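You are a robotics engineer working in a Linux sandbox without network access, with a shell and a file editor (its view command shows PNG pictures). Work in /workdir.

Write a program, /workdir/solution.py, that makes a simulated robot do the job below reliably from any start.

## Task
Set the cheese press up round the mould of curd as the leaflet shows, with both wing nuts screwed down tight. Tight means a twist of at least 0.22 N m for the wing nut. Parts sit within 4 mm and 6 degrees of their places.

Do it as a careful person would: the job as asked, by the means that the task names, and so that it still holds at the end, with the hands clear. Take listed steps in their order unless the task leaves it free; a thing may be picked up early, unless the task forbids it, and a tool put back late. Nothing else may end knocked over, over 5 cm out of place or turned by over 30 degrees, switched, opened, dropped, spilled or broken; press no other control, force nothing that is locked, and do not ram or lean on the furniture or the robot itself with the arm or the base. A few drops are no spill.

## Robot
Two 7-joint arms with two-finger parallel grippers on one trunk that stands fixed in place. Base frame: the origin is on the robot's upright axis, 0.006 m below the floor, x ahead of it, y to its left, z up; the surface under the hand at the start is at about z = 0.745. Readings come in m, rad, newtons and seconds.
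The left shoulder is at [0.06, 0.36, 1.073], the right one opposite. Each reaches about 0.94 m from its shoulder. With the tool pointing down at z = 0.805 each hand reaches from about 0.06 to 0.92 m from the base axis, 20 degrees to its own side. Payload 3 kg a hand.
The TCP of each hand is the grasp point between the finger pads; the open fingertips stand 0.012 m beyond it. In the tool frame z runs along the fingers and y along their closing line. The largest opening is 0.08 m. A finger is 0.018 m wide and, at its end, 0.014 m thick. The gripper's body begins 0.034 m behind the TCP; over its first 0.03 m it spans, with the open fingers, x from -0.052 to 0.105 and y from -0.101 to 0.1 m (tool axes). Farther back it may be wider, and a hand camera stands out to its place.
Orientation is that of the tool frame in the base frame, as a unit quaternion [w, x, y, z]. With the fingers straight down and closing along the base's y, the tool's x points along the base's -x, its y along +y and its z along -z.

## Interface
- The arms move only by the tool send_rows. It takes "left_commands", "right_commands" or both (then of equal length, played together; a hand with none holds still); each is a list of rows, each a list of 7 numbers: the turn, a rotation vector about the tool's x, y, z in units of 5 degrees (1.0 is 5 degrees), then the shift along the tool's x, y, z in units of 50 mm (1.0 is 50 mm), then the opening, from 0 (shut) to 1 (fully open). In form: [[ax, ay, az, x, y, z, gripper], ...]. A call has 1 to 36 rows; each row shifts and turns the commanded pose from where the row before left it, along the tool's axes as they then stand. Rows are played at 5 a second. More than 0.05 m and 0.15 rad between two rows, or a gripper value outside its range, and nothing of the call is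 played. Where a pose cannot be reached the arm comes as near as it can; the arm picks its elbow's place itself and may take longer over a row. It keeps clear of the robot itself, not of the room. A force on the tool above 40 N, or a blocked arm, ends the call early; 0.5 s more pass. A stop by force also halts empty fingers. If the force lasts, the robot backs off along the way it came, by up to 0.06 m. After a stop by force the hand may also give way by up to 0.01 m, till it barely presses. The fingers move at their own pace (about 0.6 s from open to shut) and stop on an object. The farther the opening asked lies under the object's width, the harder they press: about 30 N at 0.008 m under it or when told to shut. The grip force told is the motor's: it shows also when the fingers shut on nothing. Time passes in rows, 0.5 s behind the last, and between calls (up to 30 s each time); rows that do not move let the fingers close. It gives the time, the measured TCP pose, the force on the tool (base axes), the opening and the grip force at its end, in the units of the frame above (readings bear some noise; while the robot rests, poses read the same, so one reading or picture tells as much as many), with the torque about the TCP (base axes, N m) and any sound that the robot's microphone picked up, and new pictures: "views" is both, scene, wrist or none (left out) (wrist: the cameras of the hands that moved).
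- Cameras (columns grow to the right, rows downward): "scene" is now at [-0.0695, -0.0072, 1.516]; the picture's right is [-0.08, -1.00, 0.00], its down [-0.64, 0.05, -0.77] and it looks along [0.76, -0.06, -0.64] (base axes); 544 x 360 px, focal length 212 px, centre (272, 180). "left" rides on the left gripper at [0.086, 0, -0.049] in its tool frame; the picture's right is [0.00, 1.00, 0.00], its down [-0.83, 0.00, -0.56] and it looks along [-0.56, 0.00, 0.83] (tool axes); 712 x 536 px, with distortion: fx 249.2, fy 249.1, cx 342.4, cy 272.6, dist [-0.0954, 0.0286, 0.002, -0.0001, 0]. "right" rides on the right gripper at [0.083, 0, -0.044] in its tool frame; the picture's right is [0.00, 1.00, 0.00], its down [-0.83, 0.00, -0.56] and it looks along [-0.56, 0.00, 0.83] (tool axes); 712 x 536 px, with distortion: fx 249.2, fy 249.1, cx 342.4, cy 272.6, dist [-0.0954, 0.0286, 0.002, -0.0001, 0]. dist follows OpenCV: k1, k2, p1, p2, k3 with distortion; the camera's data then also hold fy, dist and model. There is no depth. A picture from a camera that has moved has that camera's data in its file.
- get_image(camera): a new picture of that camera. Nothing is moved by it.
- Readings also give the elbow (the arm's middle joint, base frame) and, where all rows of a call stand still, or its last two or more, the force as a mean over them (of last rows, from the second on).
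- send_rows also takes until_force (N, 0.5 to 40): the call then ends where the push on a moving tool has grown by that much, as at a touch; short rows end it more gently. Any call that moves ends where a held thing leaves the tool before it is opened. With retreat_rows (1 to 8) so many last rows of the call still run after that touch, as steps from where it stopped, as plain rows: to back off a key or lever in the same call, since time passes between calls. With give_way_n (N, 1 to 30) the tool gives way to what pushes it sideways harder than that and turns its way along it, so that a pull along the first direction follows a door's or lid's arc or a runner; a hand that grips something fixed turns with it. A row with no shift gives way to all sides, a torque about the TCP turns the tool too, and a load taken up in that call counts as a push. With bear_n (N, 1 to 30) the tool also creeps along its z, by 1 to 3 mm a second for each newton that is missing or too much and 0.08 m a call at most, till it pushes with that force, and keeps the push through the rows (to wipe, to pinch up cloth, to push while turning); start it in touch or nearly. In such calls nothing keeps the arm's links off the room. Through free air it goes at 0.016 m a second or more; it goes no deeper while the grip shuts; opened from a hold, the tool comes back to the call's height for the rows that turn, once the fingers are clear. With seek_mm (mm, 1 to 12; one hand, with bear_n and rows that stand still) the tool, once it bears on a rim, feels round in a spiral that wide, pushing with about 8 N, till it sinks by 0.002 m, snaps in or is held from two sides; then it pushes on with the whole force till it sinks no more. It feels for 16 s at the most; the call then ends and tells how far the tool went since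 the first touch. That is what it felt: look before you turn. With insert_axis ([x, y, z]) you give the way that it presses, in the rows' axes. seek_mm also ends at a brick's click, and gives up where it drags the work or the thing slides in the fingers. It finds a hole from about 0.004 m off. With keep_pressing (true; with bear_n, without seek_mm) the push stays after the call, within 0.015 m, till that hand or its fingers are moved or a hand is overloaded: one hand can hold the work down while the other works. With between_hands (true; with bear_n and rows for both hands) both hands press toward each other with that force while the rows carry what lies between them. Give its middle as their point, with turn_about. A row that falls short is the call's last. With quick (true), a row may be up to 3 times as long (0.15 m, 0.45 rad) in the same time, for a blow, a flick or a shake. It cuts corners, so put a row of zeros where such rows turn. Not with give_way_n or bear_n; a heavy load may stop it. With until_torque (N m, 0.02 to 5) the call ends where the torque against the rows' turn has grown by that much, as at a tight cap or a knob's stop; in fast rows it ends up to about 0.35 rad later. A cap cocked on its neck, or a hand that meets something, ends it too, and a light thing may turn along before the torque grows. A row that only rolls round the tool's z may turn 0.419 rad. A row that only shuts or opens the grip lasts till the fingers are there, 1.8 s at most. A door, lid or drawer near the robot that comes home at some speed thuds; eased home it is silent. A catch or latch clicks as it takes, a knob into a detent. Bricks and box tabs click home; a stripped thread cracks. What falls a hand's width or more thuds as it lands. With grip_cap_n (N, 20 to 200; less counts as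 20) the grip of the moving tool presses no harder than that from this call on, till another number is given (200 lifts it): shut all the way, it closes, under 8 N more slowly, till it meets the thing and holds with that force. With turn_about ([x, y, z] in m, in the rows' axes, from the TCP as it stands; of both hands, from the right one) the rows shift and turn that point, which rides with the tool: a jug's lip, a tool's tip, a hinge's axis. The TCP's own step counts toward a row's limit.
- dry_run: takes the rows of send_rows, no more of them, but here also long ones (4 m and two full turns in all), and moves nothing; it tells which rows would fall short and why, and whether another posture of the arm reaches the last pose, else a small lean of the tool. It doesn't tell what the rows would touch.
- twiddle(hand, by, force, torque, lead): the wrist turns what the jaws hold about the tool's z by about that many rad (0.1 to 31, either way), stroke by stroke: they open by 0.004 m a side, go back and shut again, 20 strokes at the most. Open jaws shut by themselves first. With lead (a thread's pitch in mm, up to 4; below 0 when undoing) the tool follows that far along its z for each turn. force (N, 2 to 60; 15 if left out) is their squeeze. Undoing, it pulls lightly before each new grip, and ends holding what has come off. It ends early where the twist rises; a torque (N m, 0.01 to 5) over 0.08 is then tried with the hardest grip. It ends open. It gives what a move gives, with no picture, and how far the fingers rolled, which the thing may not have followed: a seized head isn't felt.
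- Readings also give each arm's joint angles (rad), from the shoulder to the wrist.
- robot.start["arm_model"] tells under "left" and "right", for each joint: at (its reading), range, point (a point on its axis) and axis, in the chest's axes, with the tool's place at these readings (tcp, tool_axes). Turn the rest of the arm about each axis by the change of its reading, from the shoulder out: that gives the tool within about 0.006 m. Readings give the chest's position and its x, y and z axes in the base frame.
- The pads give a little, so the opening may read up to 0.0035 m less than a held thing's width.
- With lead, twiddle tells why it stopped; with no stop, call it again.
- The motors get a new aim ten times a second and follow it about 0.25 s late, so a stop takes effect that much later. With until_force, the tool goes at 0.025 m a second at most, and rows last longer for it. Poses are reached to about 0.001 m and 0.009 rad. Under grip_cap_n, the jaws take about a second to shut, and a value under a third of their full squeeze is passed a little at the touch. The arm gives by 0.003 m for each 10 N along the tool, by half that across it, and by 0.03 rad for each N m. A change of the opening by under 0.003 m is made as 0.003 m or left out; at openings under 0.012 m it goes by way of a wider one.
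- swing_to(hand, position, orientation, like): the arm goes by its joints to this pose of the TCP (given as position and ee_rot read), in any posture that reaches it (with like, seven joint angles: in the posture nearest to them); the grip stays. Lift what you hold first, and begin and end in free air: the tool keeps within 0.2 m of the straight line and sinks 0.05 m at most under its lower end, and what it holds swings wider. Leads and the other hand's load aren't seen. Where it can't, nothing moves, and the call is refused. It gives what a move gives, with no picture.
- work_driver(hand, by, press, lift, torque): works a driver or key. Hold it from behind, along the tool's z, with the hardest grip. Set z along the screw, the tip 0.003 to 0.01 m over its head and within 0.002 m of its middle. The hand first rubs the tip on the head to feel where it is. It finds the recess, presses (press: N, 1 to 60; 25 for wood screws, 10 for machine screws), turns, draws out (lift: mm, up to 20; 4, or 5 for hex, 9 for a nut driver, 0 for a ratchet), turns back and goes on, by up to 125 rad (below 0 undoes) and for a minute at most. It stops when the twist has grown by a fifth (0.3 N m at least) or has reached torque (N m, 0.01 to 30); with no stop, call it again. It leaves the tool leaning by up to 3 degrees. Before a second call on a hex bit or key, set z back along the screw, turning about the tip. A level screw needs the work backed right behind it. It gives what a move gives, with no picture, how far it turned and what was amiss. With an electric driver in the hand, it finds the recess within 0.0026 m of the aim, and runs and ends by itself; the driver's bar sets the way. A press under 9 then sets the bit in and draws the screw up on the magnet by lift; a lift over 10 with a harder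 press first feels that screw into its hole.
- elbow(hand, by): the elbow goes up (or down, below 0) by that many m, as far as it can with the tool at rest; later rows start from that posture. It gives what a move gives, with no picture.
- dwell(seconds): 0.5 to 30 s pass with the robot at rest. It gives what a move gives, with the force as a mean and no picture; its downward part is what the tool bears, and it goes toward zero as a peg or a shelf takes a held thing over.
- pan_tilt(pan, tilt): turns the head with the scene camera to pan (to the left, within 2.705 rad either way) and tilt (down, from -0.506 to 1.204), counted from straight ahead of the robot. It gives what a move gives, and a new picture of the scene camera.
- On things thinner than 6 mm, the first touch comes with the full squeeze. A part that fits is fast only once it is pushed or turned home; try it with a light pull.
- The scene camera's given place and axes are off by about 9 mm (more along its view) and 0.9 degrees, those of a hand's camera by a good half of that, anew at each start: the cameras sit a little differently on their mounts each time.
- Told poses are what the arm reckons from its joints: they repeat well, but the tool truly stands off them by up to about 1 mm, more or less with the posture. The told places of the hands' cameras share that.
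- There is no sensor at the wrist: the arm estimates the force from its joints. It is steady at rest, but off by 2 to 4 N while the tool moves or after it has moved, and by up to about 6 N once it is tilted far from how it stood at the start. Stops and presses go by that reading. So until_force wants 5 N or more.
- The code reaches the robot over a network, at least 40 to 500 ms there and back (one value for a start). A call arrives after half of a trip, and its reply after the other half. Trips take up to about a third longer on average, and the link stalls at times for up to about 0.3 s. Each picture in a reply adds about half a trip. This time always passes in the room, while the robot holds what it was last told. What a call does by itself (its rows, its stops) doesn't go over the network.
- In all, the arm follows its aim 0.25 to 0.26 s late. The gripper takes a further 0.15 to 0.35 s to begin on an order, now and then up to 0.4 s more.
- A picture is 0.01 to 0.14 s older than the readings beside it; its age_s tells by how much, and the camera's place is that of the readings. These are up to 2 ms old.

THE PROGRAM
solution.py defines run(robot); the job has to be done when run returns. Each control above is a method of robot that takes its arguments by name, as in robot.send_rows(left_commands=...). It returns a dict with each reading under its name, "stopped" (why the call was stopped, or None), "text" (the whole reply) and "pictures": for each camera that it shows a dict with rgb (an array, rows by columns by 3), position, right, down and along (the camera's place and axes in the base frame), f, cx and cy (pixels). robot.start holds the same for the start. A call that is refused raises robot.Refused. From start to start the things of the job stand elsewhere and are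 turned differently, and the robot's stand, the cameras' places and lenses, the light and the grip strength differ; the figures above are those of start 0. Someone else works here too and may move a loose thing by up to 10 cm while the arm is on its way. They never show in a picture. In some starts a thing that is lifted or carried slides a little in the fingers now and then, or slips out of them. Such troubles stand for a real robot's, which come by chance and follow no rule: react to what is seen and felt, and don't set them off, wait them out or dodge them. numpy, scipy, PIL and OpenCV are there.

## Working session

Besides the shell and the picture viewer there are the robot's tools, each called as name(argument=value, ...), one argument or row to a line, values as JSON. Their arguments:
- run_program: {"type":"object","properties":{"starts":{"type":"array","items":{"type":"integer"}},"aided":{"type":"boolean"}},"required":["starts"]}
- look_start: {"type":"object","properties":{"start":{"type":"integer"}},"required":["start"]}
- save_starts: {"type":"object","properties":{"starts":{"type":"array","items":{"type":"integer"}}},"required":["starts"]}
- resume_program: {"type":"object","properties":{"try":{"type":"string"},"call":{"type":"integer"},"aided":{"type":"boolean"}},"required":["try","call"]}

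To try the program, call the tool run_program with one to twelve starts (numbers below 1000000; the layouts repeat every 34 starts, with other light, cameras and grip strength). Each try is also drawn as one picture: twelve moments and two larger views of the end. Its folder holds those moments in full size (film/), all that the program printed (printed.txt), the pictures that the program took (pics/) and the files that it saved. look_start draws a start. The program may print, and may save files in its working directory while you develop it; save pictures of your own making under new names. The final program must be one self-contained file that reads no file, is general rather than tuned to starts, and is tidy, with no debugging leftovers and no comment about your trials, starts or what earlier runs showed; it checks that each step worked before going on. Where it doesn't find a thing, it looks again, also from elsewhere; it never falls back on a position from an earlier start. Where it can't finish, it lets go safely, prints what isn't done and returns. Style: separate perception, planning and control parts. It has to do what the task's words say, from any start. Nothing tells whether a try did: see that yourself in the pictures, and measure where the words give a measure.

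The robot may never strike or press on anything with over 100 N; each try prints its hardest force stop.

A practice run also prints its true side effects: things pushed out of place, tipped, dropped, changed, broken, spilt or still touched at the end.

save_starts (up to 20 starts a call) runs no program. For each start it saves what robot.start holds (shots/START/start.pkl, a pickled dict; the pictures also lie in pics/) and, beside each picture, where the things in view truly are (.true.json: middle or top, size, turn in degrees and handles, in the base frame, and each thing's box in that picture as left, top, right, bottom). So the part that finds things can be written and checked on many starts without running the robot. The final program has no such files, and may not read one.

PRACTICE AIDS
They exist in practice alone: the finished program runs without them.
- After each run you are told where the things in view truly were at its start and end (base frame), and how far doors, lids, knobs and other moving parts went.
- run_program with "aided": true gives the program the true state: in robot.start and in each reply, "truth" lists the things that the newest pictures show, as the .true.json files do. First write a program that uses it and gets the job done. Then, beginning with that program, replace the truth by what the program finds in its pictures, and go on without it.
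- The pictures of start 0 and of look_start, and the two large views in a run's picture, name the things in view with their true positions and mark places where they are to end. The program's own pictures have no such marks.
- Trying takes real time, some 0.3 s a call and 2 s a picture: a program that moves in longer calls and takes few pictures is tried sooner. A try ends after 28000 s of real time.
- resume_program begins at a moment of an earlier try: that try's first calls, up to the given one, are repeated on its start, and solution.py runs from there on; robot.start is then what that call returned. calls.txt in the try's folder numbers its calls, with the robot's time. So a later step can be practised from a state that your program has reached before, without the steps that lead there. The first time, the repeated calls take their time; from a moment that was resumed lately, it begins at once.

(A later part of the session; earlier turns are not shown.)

View /tmp/m.png

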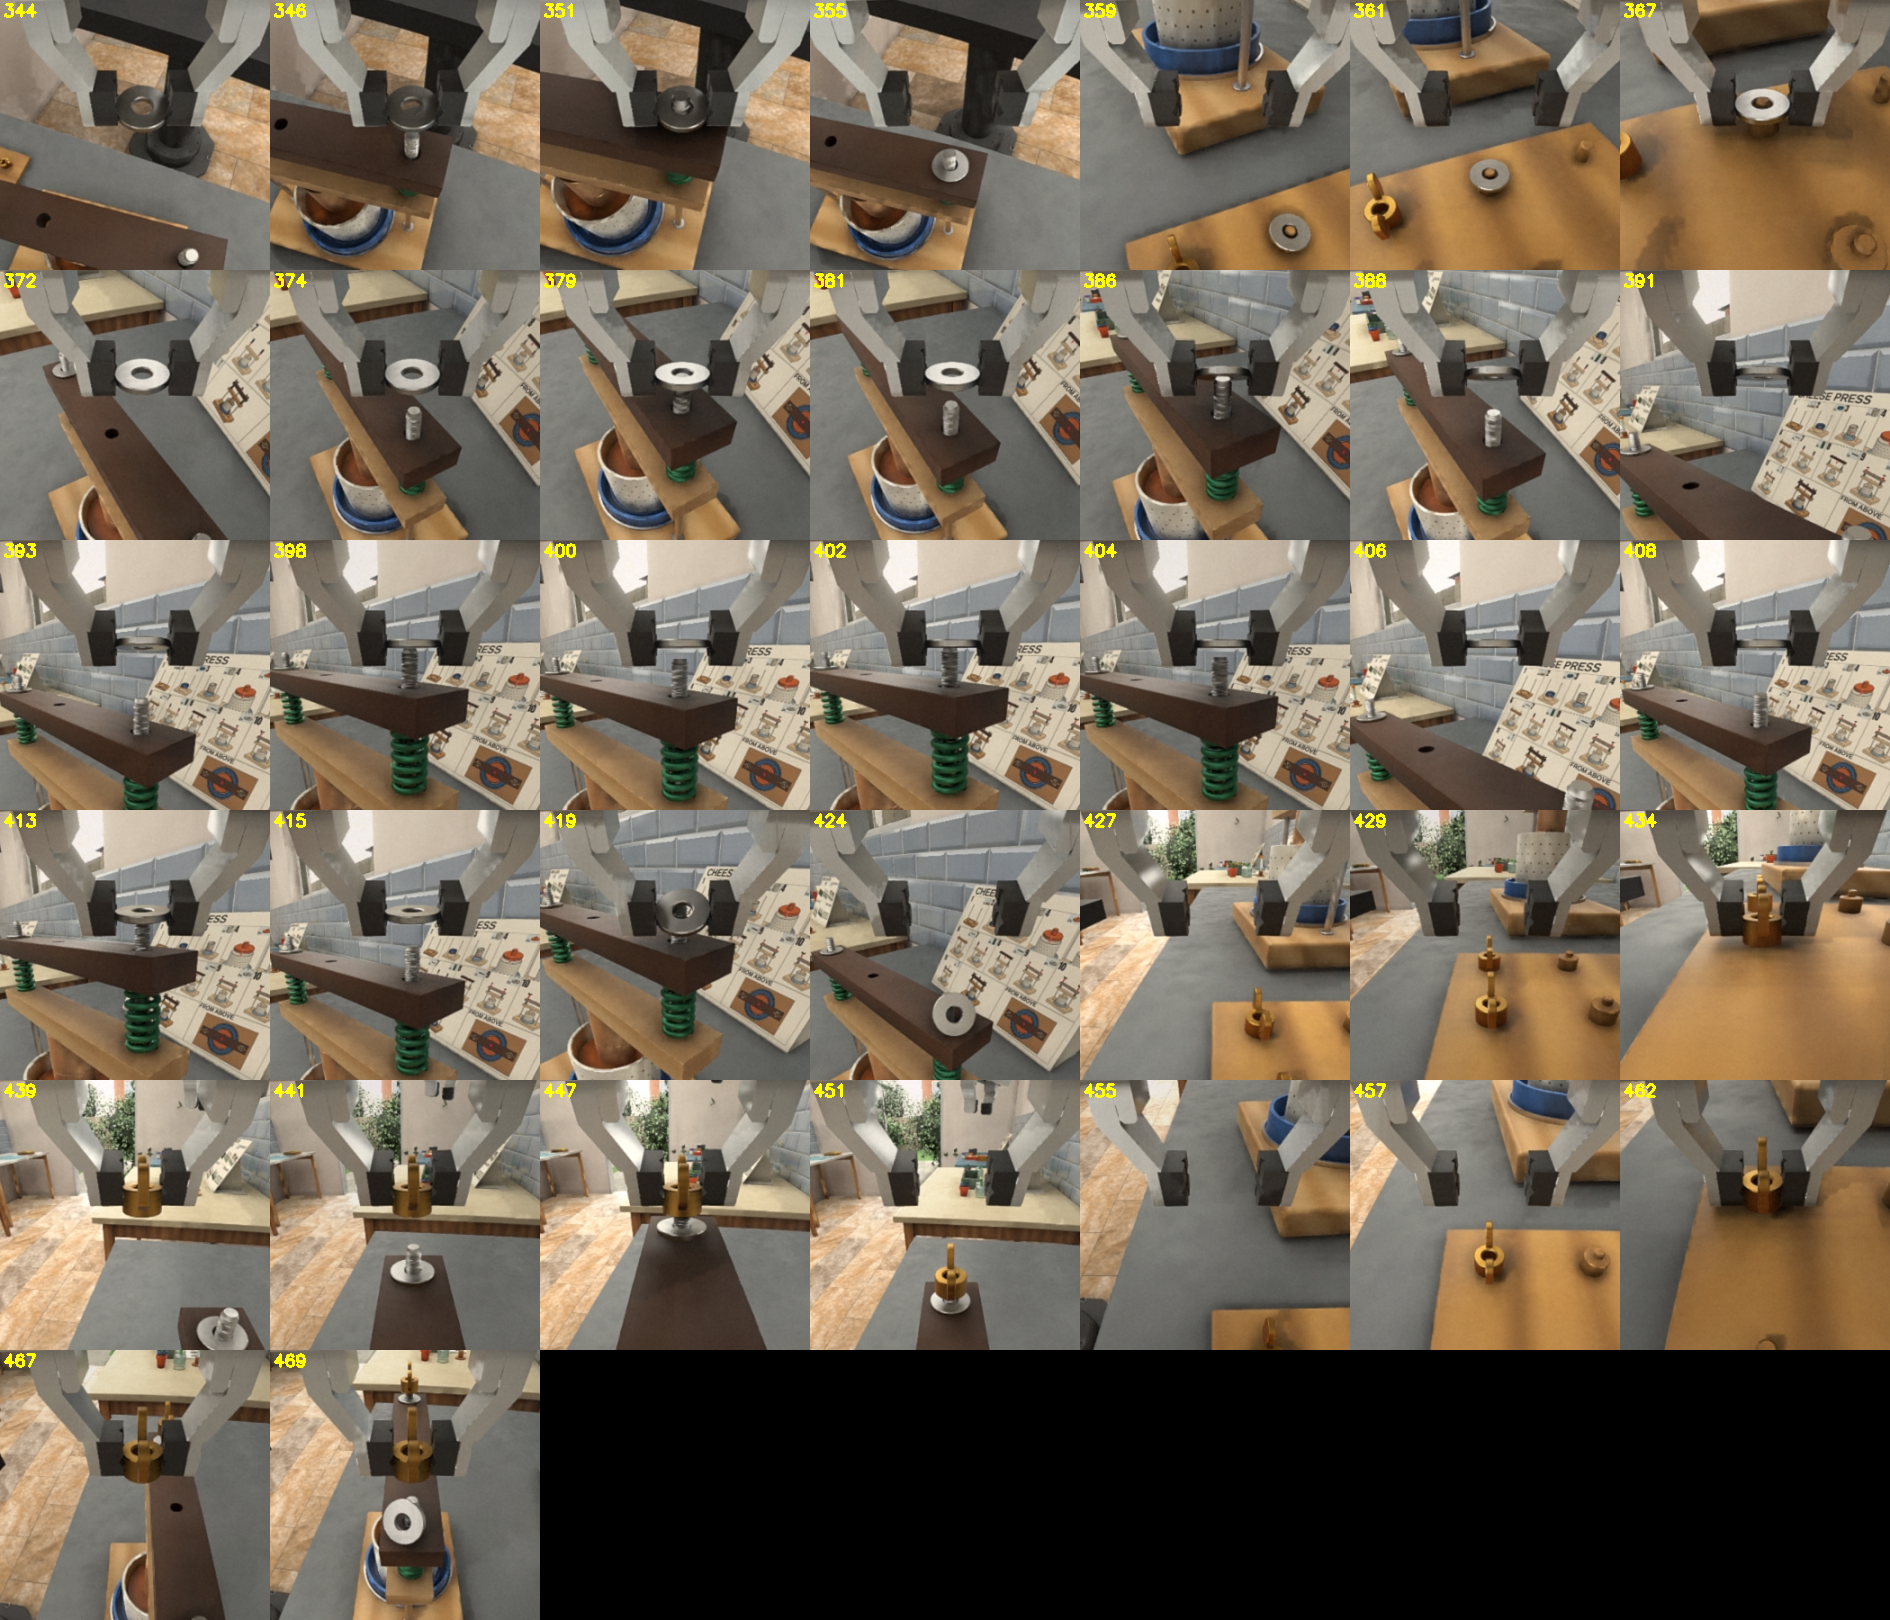

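```bash
cd /workdir; cat src/e_planning.py
```

```text
# =====================================================================================
# Planning
# =====================================================================================

DOWN = np.diag([-1.0, 1.0, -1.0])
WIDE_OPEN = 0.08
BARRED = 100  # the cost of what can't be done
DRAG_STEP = 0.02
ROOMY = 0.03  # more clearance than this is of no further use


def tool_pose(point, twist, pointing=-Z):
    """With no twist, the hand's camera is on the side towards the robot."""
    return Pose(point, aligning(-Z, pointing) @ turn(Z, twist) @ DOWN)


def twist_of(pose):
    return bearing(-aligning(pose.R[:, 2], -Z) @ pose.R[:, 0])


def beads(a, b, radius):
    """Spheres (x, y, z, radius) strung from a to b."""
    a, b = np.array([*a, radius]), np.array([*b, radius])
    count = int(norm(b - a) / radius) + 1
    return a + (b - a) * (np.arange(count + 1) / count)[:, None]


HAND = np.vstack(
    [beads((s * x, -y, z), (s * x, y, z), radius) for s in (-1, 1)
     for x, y, z, radius in ((0.011, 0.093, -0.043, 0.009), (0.010, 0.088, -0.066, 0.015),
                             (0.015, 0.085, -0.095, 0.018))]
    + [beads((0, -0.03, -0.044), (0, 0.03, -0.044), 0.01),
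       beads((-0.038, 0, -0.061), (-0.038, 0, -0.073), 0.019),
       beads((0.088, 0, -0.065), (0.099, 0, -0.068), 0.021),
       beads((0.035, 0, -0.097), (0.08, 0, -0.075), 0.007),
       beads((0, -0.045, -0.14), (0, 0.045, -0.14), 0.047)])
FINGER = np.vstack([beads((x, 0.005, 0.007), (x, 0.0095, 0.007), 0.005) for x in (-0.004, 0.004)]
                   + [beads((0, 0.008, -0.002), (0, 0.018, -0.024), 0.009)])


def finger_beads(gap):
    one = FINGER + [0, gap / 2, 0, 0]
    return np.vstack([one, one * [1, -1, 1, 1]])


def carried(pose, spheres):
    return np.c_[pose.outer(spheres[:, :3]), spheres[:, 3]]


def dots(points):
    return np.c_[points, np.zeros(len(points))]


def clearance(spheres, things, floor=-np.inf):
    """The least distance from the spheres to the things and to a level floor, up to ROOMY."""
    least = min(ROOMY, (spheres[:, 2] - spheres[:, 3]).min() - floor)
    for thing in things:
        reach = thing.shape.extent + least + spheres[:, 3]
        near = spheres[norm(spheres[:, :3] - thing.middle) < reach]
        if len(near):
            least = min(least, (thing.distance(near[:, :3]) - near[:, 3]).min())
    return least


class Limb:
    """What an arm reaches, and the room that it takes up, with its elbow up."""

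    UPPER_ARM, FOREARM, STRETCH, ROLL = 0.3266, 0.3928, 0.715, 156

    def __init__(self, side, shoulder):
        self.side, self.shoulder = side, shoulder  # side is 1 on the left, -1 on the right

    @lru_cache(maxsize=8)
    def posture(self, pose, sway):
        """The last joint's hub, the wrist's centre, the elbow, and the forearm's axis.

        The sway tips the arm's plane to the right.
        """
        axis = pose.R[:, 2]
        hub = pose.p - 0.207 * axis
        up = Z - sway * self.leftwards(pose)
        forearm = unit(hub - self.shoulder) - 0.6 * up
        for _ in range(2):
            ahead = forearm + 2 * abs(sway) * up
            wrist = hub - 0.088 * unit(ahead - (ahead @ axis) * axis)
            length = norm(wrist - self.shoulder)
            line = (wrist - self.shoulder) / length
            down = unit((line @ up) * line - up)
            dip = np.arccos(min((self.FOREARM ** 2 + length ** 2 - self.UPPER_ARM ** 2)
                                / (2 * self.FOREARM * length), 1))
            forearm = np.cos(dip + 0.21) * line + np.sin(dip + 0.21) * down
        return hub, wrist, wrist - self.FOREARM * (np.cos(dip) * line + np.sin(dip) * down), forearm

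    def leftwards(self, pose):
        return unit(cross(Z, pose.p - 0.207 * pose.R[:, 2] - self.shoulder))

    def roll(self, pose):
        """How far the last joint stands from the middle of its range."""
        return wrap(bearing(-self.posture(pose, 0)[3] @ pose.R) + 45 * self.side)

    def strain(self, pose):
        """Zero for an easy pose, more towards the joints' limits, BARRED beyond them."""
        _, wrist, _, forearm = self.posture(pose, 0)
        line, axis = wrist - self.shoulder, pose.R[:, 2]
        swing = angle_between(cross(axis, forearm), cross(line, Z))
        spare = np.array([(self.STRETCH - norm(line)) / 0.02, (norm(line) - 0.3) / 0.05,
                          (self.ROLL - abs(self.roll(pose))) / 30, (100 - swing) / 30,
                          (angle_between(forearm, axis) - 5) / 15])
        return np.maximum(1 - spare, 0).sum() + BARRED * (spare.min() < 0)

    def body(self, pose):
        """Spheres round the forearm, the wrist and the hand, without the fingers.

        An arm whose tool leans sideways may sway along with it, so it takes up more room.
        """
        spheres, lean = [carried(pose, HAND)], pose.R[:, 2] @ self.leftwards(pose)
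        for sway in np.arange(0, min(2.5 * abs(lean), 0.5) + 0.1, 0.25) * np.sign(lean):
            hub, wrist, elbow, _ = self.posture(pose, sway)
            fork = wrist + 0.075 * self.side * unit(cross(wrist - hub, pose.R[:, 2]))
            spheres += [beads(hub, wrist, 0.066), beads(wrist, elbow, 0.07),
                        beads(fork, (wrist + elbow) / 2, 0.068)]
        return np.vstack(spheres)

    def touching(self, point, lean, inwards, twist):
        """The tool's pose with its shut fingertips down on a point, leaning away from the arm."""
        away = bearing(point - self.shoulder) - self.side * inwards
        pose = tool_pose(point, away + twist, turn(Z, away) @ turn(Y, -lean) @ -Z)
        return pose + pose.R @ (np.clip(10 * pose.R[2], -1, 1) * [0.009, 0.014, 0.012])

    def between(self, a, b, step=0.015, degrees=6.0):
        """Poses on from a to b, twisting the way round that the last joint allows."""
        twists = [twist_of(a), twist_of(b)]
        swing = bearing(b.p - self.shoulder) - bearing(a.p - self.shoulder)
        about = self.roll(b) - self.roll(a) + swing
        by = about + wrap(twists[1] - twists[0] - about)
        lean = angle_between(a.R[:, 2], b.R[:, 2])
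        count = int(max(norm(b.p - a.p) / step, (abs(by) + lean) / degrees)) + 1
        for share in np.arange(1, count + 1) / count:
            yield tool_pose(a.p + share * (b.p - a.p), twists[0] + share * by,
                            unit(a.R[:, 2] + share * (b.R[:, 2] - a.R[:, 2])))


@dataclass(frozen=True)
class Handling:
    """How a part is taken."""

    width: float  # between the pads
    gap: float  # the opening to come and go with
    level: float  # of the pads' middle above the part's foot
    floor: float  # the fingertips stay this far above its foot
    lift: float  # that brings it clear of its peg
    spots: tuple = ((0.0, 0.0),)  # for the pads, seen from above; they close along the part's y
    leans: tuple = (0, 15, 30, 45)
    drop: float = 0.0005  # it is let go this far above its seat
    slack: float = 0.003  # or, at a touch, this far
    cants: tuple = (0,)
    tips: tuple = (0,)  # it rights itself if it is set down tipped by so much
    roll: float = 0  # about the fingers; 90 takes a fallen part by its ends


HANDLING = {
    TRAY: Handling(0.004, 0.020, 0.017, 0.009, 0.02, ((0, 0.060), (0, -0.060)), (0, 15, 30)),
    MOULD: Handling(0.0035, 0.024, 0.070, 0.0, 0.02, ((0, 0.0435), (0, -0.0435))),
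    FOLLOWER: Handling(0.022, 0.040, 0.023, 0.013, 0.02),
    PUSHER: Handling(0.040, 0.060, 0.045, 0.0, 0.02),
    PRESSURE_BAR: Handling(0.036, 0.052, 0.011, 0.003, 0.02, ((-0.047, 0), (-0.054, 0)), (0, 10)),
    TOP_BAR: Handling(0.036, 0.052, 0.010, 0.003, 0.02, ((0, 0), (-0.025, 0), (-0.05, 0)),
                      (0, 10, 20)),
    SPRING: Handling(0.020, 0.034, 0.038, 0.0, 0.04, slack=0.012),
    WASHER: Handling(0.024, 0.038, 0.003, -0.008, 0.025, drop=0.006, slack=0.011),
    NUT: Handling(0.0176, 0.030, 0.009, 0.002, 0.025, leans=(0, 10, 20, 30)),
    PIN: Handling(0.016, 0.034, 0.075, 0.0, 0.04),
}
NUT_ON_ITS_ROD = replace(HANDLING[NUT], level=0.0105)
NUT_BY_ITS_WINGS = [Handling(0.0037, 0.013, 0.018, 0.012, 0.025, ((-0.016, 0), (0.016, 0))),
                    Handling(0.039, 0.047, 0.017, 0.010, 0.025, leans=(0,), roll=90)]
BAR_BY_ITS_END = replace(HANDLING[TOP_BAR], leans=(0, 18, 28, 38), cants=(0, 6),
                         spots=((-0.097, 0), (0.097, 0)))


def from_its_side(width, level, tips=(0,), leans=(*range(30, 91, 6), 100, 110, 120, 135), **more):
    return Handling(width, width + 0.009, level, 0.0005, 0.025, leans=leans, tips=tips, **more)


# The ways to take a part that has fallen over. The first is the best for standing it up.
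WHEN_FALLEN = {
    MOULD: [from_its_side(0.0035, 0.070, spots=HANDLING[MOULD].spots)],
    PUSHER: [from_its_side(0.040, 0.045), from_its_side(0.040, 0.015),
             from_its_side(0.060, 0.030, leans=(90,), roll=90)],
    SPRING: [from_its_side(0.020, 0.031, (0, -9, 9)), from_its_side(0.020, 0.020),
             from_its_side(0.020, 0.009), from_its_side(0.040, 0.020, leans=(90,), roll=90)],
    NUT: [from_its_side(0.039, 0.014, (0, -20, 20)),
          from_its_side(0.019, 0.009, leans=(90, 120), roll=90)],
    PIN: [from_its_side(0.016, 0.075),
          *(from_its_side(0.007, level) for level in (0.05, 0.03, 0.01))],
}


def handlings(thing):
    """The ways to take a part as it lies, the usual one first."""
    ways = [HANDLING[thing.shape], *NUT_BY_ITS_WINGS * (thing.shape is NUT)]
    if thing.fallen:
        ways = WHEN_FALLEN.get(thing.shape, [])
    return ways + [replace(way, gap=way.width + 0.006) for way in ways[:1]]


def facings(thing):
    """The axes that a part may be reckoned to have. The y of a fallen one is level."""
    if not thing.fallen:
        return [pose.R for pose in same_looks(thing.shape, thing.pose)]
    return [axes_of(cross(up, thing.pose.R[:, 2]), thing.pose.R[:, 2]) for up in (Z, -Z)]


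def tip_level(pose, gap):
    """The level of the fingers' lowest corner."""
    return pose.p[2] - abs(pose.R[2]) @ [0.009, gap / 2 + 0.014, 0.012]


@dataclass(frozen=True)
class Grasp:
    """A way to take a part."""

    rules: Handling
    facing: np.ndarray  # the axes that the part is reckoned to have
    spot: tuple = (0, 0)
    lean: float = 0  # about the closing line
    cant: float = 0  # of the closing line, which adds to the reach

    def on(self, thing):
        """The tool's pose for this grasp of the thing as it now lies."""
        frame = Pose(thing.pose.p, aligning(self.facing[:, 2], thing.pose.R[:, 2]) @ self.facing)
        if thing.shape.period or thing.fallen:
            frame = min((Pose(frame.p, axes) for axes in facings(thing)), key=frame.angle_to)
        cant = turn(X, self.cant * np.sign(frame.R[0, 1]))
        pads = frame @ Pose((*self.spot, self.rules.level), cant @ DOWN @ turn(Y, self.lean))
        pose = pads @ standing(-PAD_MIDDLE * Z, self.rules.roll)
        return pose + max(thing.lowest + self.rules.floor - tip_level(pose, self.rules.gap), 0) * Z


@dataclass
class Seat:
    """Where a part belongs, and from how far above it has to be let down."""

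    pose: Pose
    entry: float


@dataclass
class Transfer:
    limb: Limb
    grasp: Grasp
    seat: Seat
    cost: float


@dataclass
class Drag:
    bar: Thing
    limb: Limb
    press: Pose  # of the tool, in the bar's frame
    track: list  # the bar's poses
    cost: float


class Planner:
    """Chooses arms, grasps and ways among the things of a scene."""

    def __init__(self, scene, limbs):
        self.scene, self.limbs = scene, limbs
        self.tried = []  # the tool's poses at earlier grasps, so that a failed one gives way

    def column_cost(self, limb, pose, rise, gap, thing):
        """How awkward it is to come straight down to this pose, at a thing, and to leave it."""
        strain = max(limb.strain(pose), limb.strain(pose + rise * Z))
        if strain >= BARRED:
            return strain + 20
        steps = np.linspace(0, rise, int(rise / 0.026) + 2)[:, None, None] * [0, 0, 1, 0]
        others = self.scene.others(thing)
        body = clearance(np.vstack(limb.body(pose) + steps), others, self.scene.table)
        cost = strain + 3 * (1 - body / ROOMY) ** 2
        if body < 0.002:
            return BARRED + cost
        between_tips = flat(pose.outer(0.012 * Z)) + tip_level(pose, gap) * Z
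        beside = [other for other in others if other.distance(between_tips) > 0.003]
        fingers = clearance(np.vstack(carried(pose, finger_beads(gap)) + steps), beside)
        return cost + max(1 - fingers / 0.01, 0) + BARRED * (fingers < 0.001)

    def grasp_cost(self, limb, pose, rise, rules, thing):
        return (self.column_cost(limb, pose, rise, rules.gap, thing) + abs(limb.roll(pose)) / 400
                + 3 * abs(pose.R[2, 1]))

    def pick_cost(self, limb, thing, grasp):
        pose = grasp.on(thing)
        cost = self.grasp_cost(limb, pose, 0.05, grasp.rules, thing)
        cost += sum(norm(pose.p - old.p) < 0.008 and pose.angle_to(old) < 20 for old in self.tried)
        return BARRED if cost < BARRED and clearance(carried(pose, HAND), [thing]) < 0.003 else cost

    def placing(self, limb, thing, rules, hold, seat):
        """The cost and the tool's pose for seating a part that has this pose in the hand."""
        options, seated = [], thing.at(seat.pose)
        ways = ([seat.pose.R], [0]) if seated.fallen else (facings(seated), rules.tips)
        for axes, tip in itertools.product(*ways):
            pose = Pose(seat.pose.p, axes) @ hold.inverse()
            pose = pose.turned(turn(pose.R[:, 1], tip), seat.pose.p)
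            options.append((self.grasp_cost(limb, pose, seat.entry + 0.02, rules, thing)
                            + abs(tip) / 30, pose))
        return min(options, key=first)

    def styles(self, rules):
        """Arms and grasps to take a part with, the most upright first."""
        leans = sorted({s * lean for lean in rules.leans for s in (-1, 1)}, key=abs)
        for lean, cant, spot in itertools.product(leans, rules.cants, rules.spots):
            for limb in self.limbs:
                yield limb, Grasp(rules, np.eye(3), spot, lean, cant)

    def picks(self, thing, ways):
        """The cost, arm and grasp of each style in which the thing can be taken, the best first."""
        found = []
        for limb, style in itertools.chain(*map(self.styles, ways)):
            cost = abs(style.lean) / (60 if thing.fallen else 20) + 10 * abs(style.spot[0])
            grasps = (replace(style, facing=axes) for axes in facings(thing))
            found.append(min(((cost + self.pick_cost(limb, thing, grasp), limb, grasp)
                              for grasp in grasps), key=first))
        return sorted((pick for pick in found if pick[0] < BARRED), key=first)

    def transfer(self, thing, seat, picks=None):
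        """The best way to take a part so that the same grasp seats it, or None."""
        best = Transfer(None, None, seat, BARRED)
        for cost, limb, grasp in picks or self.picks(thing, handlings(thing)[:1]):
            if cost < best.cost:
                hold = grasp.on(thing).inverse() @ thing.pose
                cost += self.placing(limb, thing, grasp.rules, hold, seat)[0]
                best = min(best, Transfer(limb, grasp, seat, cost), key=lambda plan: plan.cost)
        return best if best.limb else None

    def next_part(self, shape):
        """Of the loose parts of a kind: one that is half fitted, else one that can be taken."""
        return min(self.scene.loose(shape), key=lambda thing: (
            -self.scene.sunk(thing), not self.picks(thing, handlings(thing)[:1]), thing.pose.p[1]))

    def handy_test(self, thing, seat=None):
        """A test of whether the part, standing at some pose, would be easy to take to the seat.

        With no seat: whether it would be easy to lift by one of its ends.
        """
        rules = replace(HANDLING[thing.shape], leans=(0, 10)) if seat else BAR_BY_ITS_END
        upright, grasps = thing.at(Pose()), []
        for limb, style in self.styles(rules):
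            pose = style.on(upright)
            if not seat or self.placing(limb, thing, rules, pose.inverse(), seat)[0] < 3:
                grasps += [(limb, look @ pose) for look in same_looks(thing.shape, Pose())]
        limit = 0.8 if seat else 1.6
        return lambda place: any(
            self.column_cost(limb, place @ pose, 0.05, rules.gap + 0.01, thing) < limit
            for limb, pose in grasps)

    def free_places(self, thing, attitude=np.eye(3)):
        """Poses in which the table has room for the thing, the nearest first."""
        model = posed(thing.shape, attitude)
        places = (standing(spot, yaw) @ model.pose for spot in self.scene.spots_for(thing)
                  for yaw in range(0, 360 if model.fallen else thing.shape.period or 1, 30))
        return (place for place in places if self.scene.on_table(thing.at(place))
                and clearance(dots(thing.at(place).skin), self.scene.others(thing)) >= ROOMY)

    def lay_bys(self, limb, now, load):
        """Poses of the tool from which its load, as it is held, can be let down on free table."""
        others = self.scene.others(load)
        for spot in self.scene.spots_for(load):
            for by in (0, -45, 45, -90, 90):
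                pose = now.turned(turn(Z, by), load.middle) + (spot - load.middle)
                pose += (load.middle[2] - load.lowest + 0.01) * Z
                there = load.at(pose @ now.inverse() @ load.pose)
                if (self.scene.on_table(there) and clearance(dots(there.skin), others) > 0.02
                        and self.column_cost(limb, pose, 0.05, WIDE_OPEN, load) < 3):
                    yield pose + 0.04 * Z

    def transfer_to_any(self, thing, ways, places):
        """The best of the first few transfers that there are to these places; or None."""
        picks = self.picks(thing, ways)
        plans = (self.transfer(thing, Seat(place, 0.0), picks)
                 for place in itertools.islice(places, 300 * bool(picks)))
        return cheapest(itertools.islice(filter(None, plans), 5))

    def relay(self, thing, seat):
        """A transfer to a free place on the table from which the part is easy to take; or None."""
        places = filter(self.handy_test(thing, seat), self.free_places(thing))
        if thing.shape in BARS:
            return self.transfer_to_any(thing, [BAR_BY_ITS_END], places)
        ways = [replace(way, leans=[lean for lean in way.leans if lean < 80])
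                for way in handlings(thing)]
        return self.transfer_to_any(thing, ways, itertools.islice(places, 60))

    def turn_round(self, thing):
        """A transfer that lays a fallen part down so that it can be stood up; or None."""
        def promising(place):
            upright = Seat(standing(flat(place.p) + self.scene.table * Z, place.yaw), 0.0)
            return self.transfer(thing.at(place), upright)

        axis = thing.pose.R[:, 2]
        places = self.free_places(thing, aligning(axis, unit(flat(axis))) @ thing.pose.R)
        return self.transfer_to_any(thing, handlings(thing), filter(promising, places))

    def room_test(self, limb, now, gap, load):
        """A measure of the room round the arm, the hand and its load at any pose of the tool."""
        things, extras = self.scene.others(load), finger_beads(gap)
        if load:
            extras = np.vstack([extras, dots(now.inner(load.skin))])
        return lambda pose: clearance(np.vstack([limb.body(pose), carried(pose, extras)]), things,
                                      self.scene.table)

    def rest_pose(self, limb):
        """High up at the arm's own side of the work, out of the other arm's way."""
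        aside = max(limb.side * 0.52, self.scene.bounds[0][1] + 0.02)
        return tool_pose((0.68, aside, ROUGH_TABLE + 0.36), -20 * limb.side)

    def way_up(self, limb, pose, gap):
        """The highest pose, up to well over the rods, to which an empty hand can rise straight."""
        room = self.room_test(limb, pose, gap, None)
        while pose.p[2] < self.scene.table + ROD_TOP + 0.07:
            higher = pose + 0.02 * Z
            if limb.strain(higher) >= BARRED or room(higher) < min(room(pose), 0.004) - 0.002:
                break
            pose = higher
        return pose

    def side_view(self, limb, now, hover, gap, load=None):
        """A pose near the hovering one from which the camera sees its target another way."""
        room, level = self.room_test(limb, now, gap, load), turn(Z, twist_of(hover))
        for rise, shift in itertools.product(
                (0.015, 0.04, 0.08), ((0.06, 0.025), (0.06, -0.025), (0.03, 0.04), (0.03, -0.04),
                                      (0, 0.05), (0, -0.05), (-0.02, 0.05), (-0.02, -0.05))):
            pose = hover + level @ (*shift, rise)
            if limb.strain(pose) < BARRED and room(pose) > 0.012:
                return pose
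        return hover

    def sighting_poses(self, limb, now, hover, gap, load):
        """Poses from which the camera sees past the load to its seat, and last the hovering one."""
        room = self.room_test(limb, now, gap, load)
        asides = (-0.1, -0.045, 0.045, 0.1) if load.shape in BARS else ()
        beside = [hover @ Pose(aside * Y) for aside in asides]
        beside = [pose for pose in beside if limb.strain(pose) < BARRED and room(pose) > 0.012]
        beside.sort(key=lambda pose: norm(pose.p - now.p))
        return [*(beside[:3] or [self.side_view(limb, now, hover, gap, load)]), hover]

    def route(self, limb, start, goal, gap, load=None):
        """The corners of a free way from start to goal, or None. A load is carried low."""
        room = self.room_test(limb, start, gap, load)
        ends = [(end.p, room(end) - 0.002) for end in (start, goal)]

        def free(pose):
            wanted = min(0.016, *(have + 0.3 * max(norm(pose.p - p) - 0.06, 0) for p, have in ends))
            reached = limb.strain(pose) < BARRED or norm(pose.p - start.p) < 0.03
            return reached and room(pose) >= wanted

        for vias in self.detours(limb, start, goal, 4 if load else 0):
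            if all(map(free, vias)):
                legs = list(zip([start] + vias, vias + [goal]))
                if all(free(pose) for leg in legs for pose in limb.between(*leg)):
                    return vias + [goal]
        return None

    def detours(self, limb, start, goal, height_cost):
        """Pairs of poses to pass through, the cheapest first."""
        yield []
        straight = [start, *limb.between(start, goal)]
        low, high = min(start.p[2], goal.p[2]), self.scene.table + 0.42
        dice, count = np.random.default_rng(0), 1200
        shares = np.sort(dice.uniform(-0.4, 1.4, (2, count, 2)).clip(0, 1))
        points = start.p + shares[0, ..., None] * (goal.p - start.p)
        points += dice.normal(0, 0.09, (count, 2, 3)) * (dice.random((count, 2, 1)) < 0.6)
        points[..., 2] = low + (high - low) * dice.random((count, 1)) ** 1.5
        points[..., 2] = np.maximum(points[..., 2], [start.p[2], goal.p[2]])
        cost = (norm(points[:, 0] - start.p) + norm(points[:, 1] - points[:, 0])
                + norm(goal.p - points[:, 1]) + height_cost * points[..., 2].max(1))
        for i in np.argsort(cost):
            yield [Pose(point, straight[round(share * (len(straight) - 1))].R)
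                   for point, share in zip(points[i], shares[1, i])]

    def track(self, limb, bar, along, goal):
        """The poses of a bar that an arm draws by one point till it meets a goal; or none."""
        others = self.scene.others(bar)
        margin = min(0.005, clearance(dots(bar.skin), others) - 0.001)
        order, seen = itertools.count(), set()
        queue = [(0, next(order), [bar.pose])]
        while queue and len(seen) < 2500:
            spent, _, poses = heapq.heappop(queue)
            slid = bar.at(poses[-1])
            cell = (*np.round(slid.pose.p[:2] / [0.007, 0.016]), round(slid.pose.yaw / 6))
            if cell in seen or not self.scene.on_table(slid):
                continue
            room = clearance(dots(slid.skin), others)
            if room < margin:
                continue
            seen.add(cell)
            if len(poses) > 1 and goal(slid.pose):
                return poses
            point = slid.pose.outer(along * X)
            for pull in (DRAG_STEP * heading(way) for way in range(0, 360, 15)):
                homewards = slid.pose.R @ pull @ unit(flat(limb.shoulder - point)) / DRAG_STEP
                if homewards > -0.5 and pull[0] * np.sign(along) > -0.4 * DRAG_STEP:
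                    trailing = along * pull[1] / (along ** 2 + 0.08 ** 2)
                    pose = slid.pose.turned(spin(trailing * Z), point) + slid.pose.R @ pull
                    effort = 1 + 4 * abs(trailing) + 3 * max(-homewards, 0) + (room < 0.012)
                    heapq.heappush(queue, (spent + effort, next(order), poses + [pose]))
        return []

    def press(self, limb, bar, along, track):
        """The drag by shut fingertips that takes a bar the farthest and safest along a track."""
        others, point = self.scene.others(bar), bar.pose.outer((along, 0, bar.shape.height))

        def drag_for(choice):
            pose = limb.touching(point, *choice)
            press, rooms = bar.pose.inverse() @ pose, []
            for pose in (pose + 0.025 * Z, *(place @ press for place in track)):
                strain, room = limb.strain(pose), 0
                if strain <= BARRED:
                    room = clearance(limb.body(pose), others, self.scene.table)
                rooms.append(room - 0.002 * strain)
                if rooms[-1] < 0.002:
                    break
            kept = [room for room in rooms if room >= 0.002]
            cost, left = BARRED + 10 * (3 - len(kept)), len(track) + 1 - len(kept)
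            if len(kept) > 2:
                cost = 3 * bool(left) + left + len(kept) / 10 + 4 * (1 - min(kept) / ROOMY) ** 2
            cost += choice[0] / 200 - np.tanh(min(rooms[-1], 0) / ROOMY) + strain % BARRED / 10
            return Drag(bar, limb, press, track[:len(kept) - 1], cost)

        best = differential_evolution(lambda choice: drag_for(choice).cost,
                                      [(5, 58), (-20, 100), (-90, 270)],
                                      maxiter=25, popsize=12, tol=0, seed=0, polish=False)
        return drag_for(best.x)

    def drag(self, bar, goal):
        """A way to slide a bar to, or at least towards, a pose that meets a goal; or None."""
        drags = []
        for limb, along in itertools.product(self.limbs, (-0.083, 0, 0.083)):
            if norm(flat(bar.pose.outer(along * X) - limb.shoulder)) < 0.94:
                track = self.track(limb, bar, along, goal)
                drags.append(track and self.press(limb, bar, along, track))
        return cheapest(drags)

    def shift(self, thing, seat):
        """The drag or the relay that brings an awkwardly placed part nearer to hand; or None."""
        if thing.shape not in BARS:
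            return self.relay(thing, seat) or thing.fallen and self.turn_round(thing)
        drag = self.drag(thing, self.handy_test(thing, seat))
        if drag and drag.cost < 2.5:
            return drag
        return (self.relay(thing, seat)
                or cheapest([drag, self.drag(thing, self.handy_test(thing))])
                or self.make_way(thing))

    def steadying(self, limb, nut):
        """The pose in which a hand bears on the base while the other one turns a nut; or None."""
        corners = self.scene.base.pose.outer(lattice([-0.1, 0.1], [-0.055, 0.055], [BASE_TOP]))
        corner = corners[norm(corners - limb.shoulder).argmin()]
        options = []
        for choice in lattice([30, 40, 50, 60], range(-20, 61, 20), range(-90, 270, 45)):
            pose = limb.touching(corner, *choice)
            if clearance(limb.body(pose + 0.03 * Z), [Thing(SWEEP, nut.pose)]) > 0.02:
                options.append((self.column_cost(limb, pose + 0.01 * Z, 0.02, 0, None)
                                + choice[0] / 100 + abs(limb.roll(pose)) / 400, pose))
        cost, pose = min(options, key=first, default=(BARRED, None))
        return pose if cost < BARRED else None

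    def make_way(self, bar):
        """A drag that takes the other bar well away from this one; or None."""
        others = [thing for shape in BARS for thing in self.scene.loose(shape) if thing is not bar]
        return cheapest(self.drag(other, lambda pose: norm(pose.p - bar.pose.p) > 0.42)
                        for other in others if norm(other.pose.p - bar.pose.p) < 0.40)


def cheapest(plans):
    return min((plan for plan in plans if plan and plan.cost < BARRED), key=lambda plan: plan.cost,
               default=None)


def survey_poses(limb, round_number):
    """Poses high above the table from which a hand's camera sees it all; others in each round."""
    shift = 0.03 * min(round_number, 1) * heading(100.0 * round_number)
    return [tool_pose((x, limb.side * y, ROUGH_TABLE + z) + shift, limb.side * twist)
            for x, y, z, twist in ((0.60, 0.36, 0.34, 0), (0.75, 0.32, 0.33, 20),
                                   (0.70, 0.24, 0.33, -110), (0.72, 0.12, 0.33, -25),
                                   (0.63, 0.04, 0.34, -70))]
```

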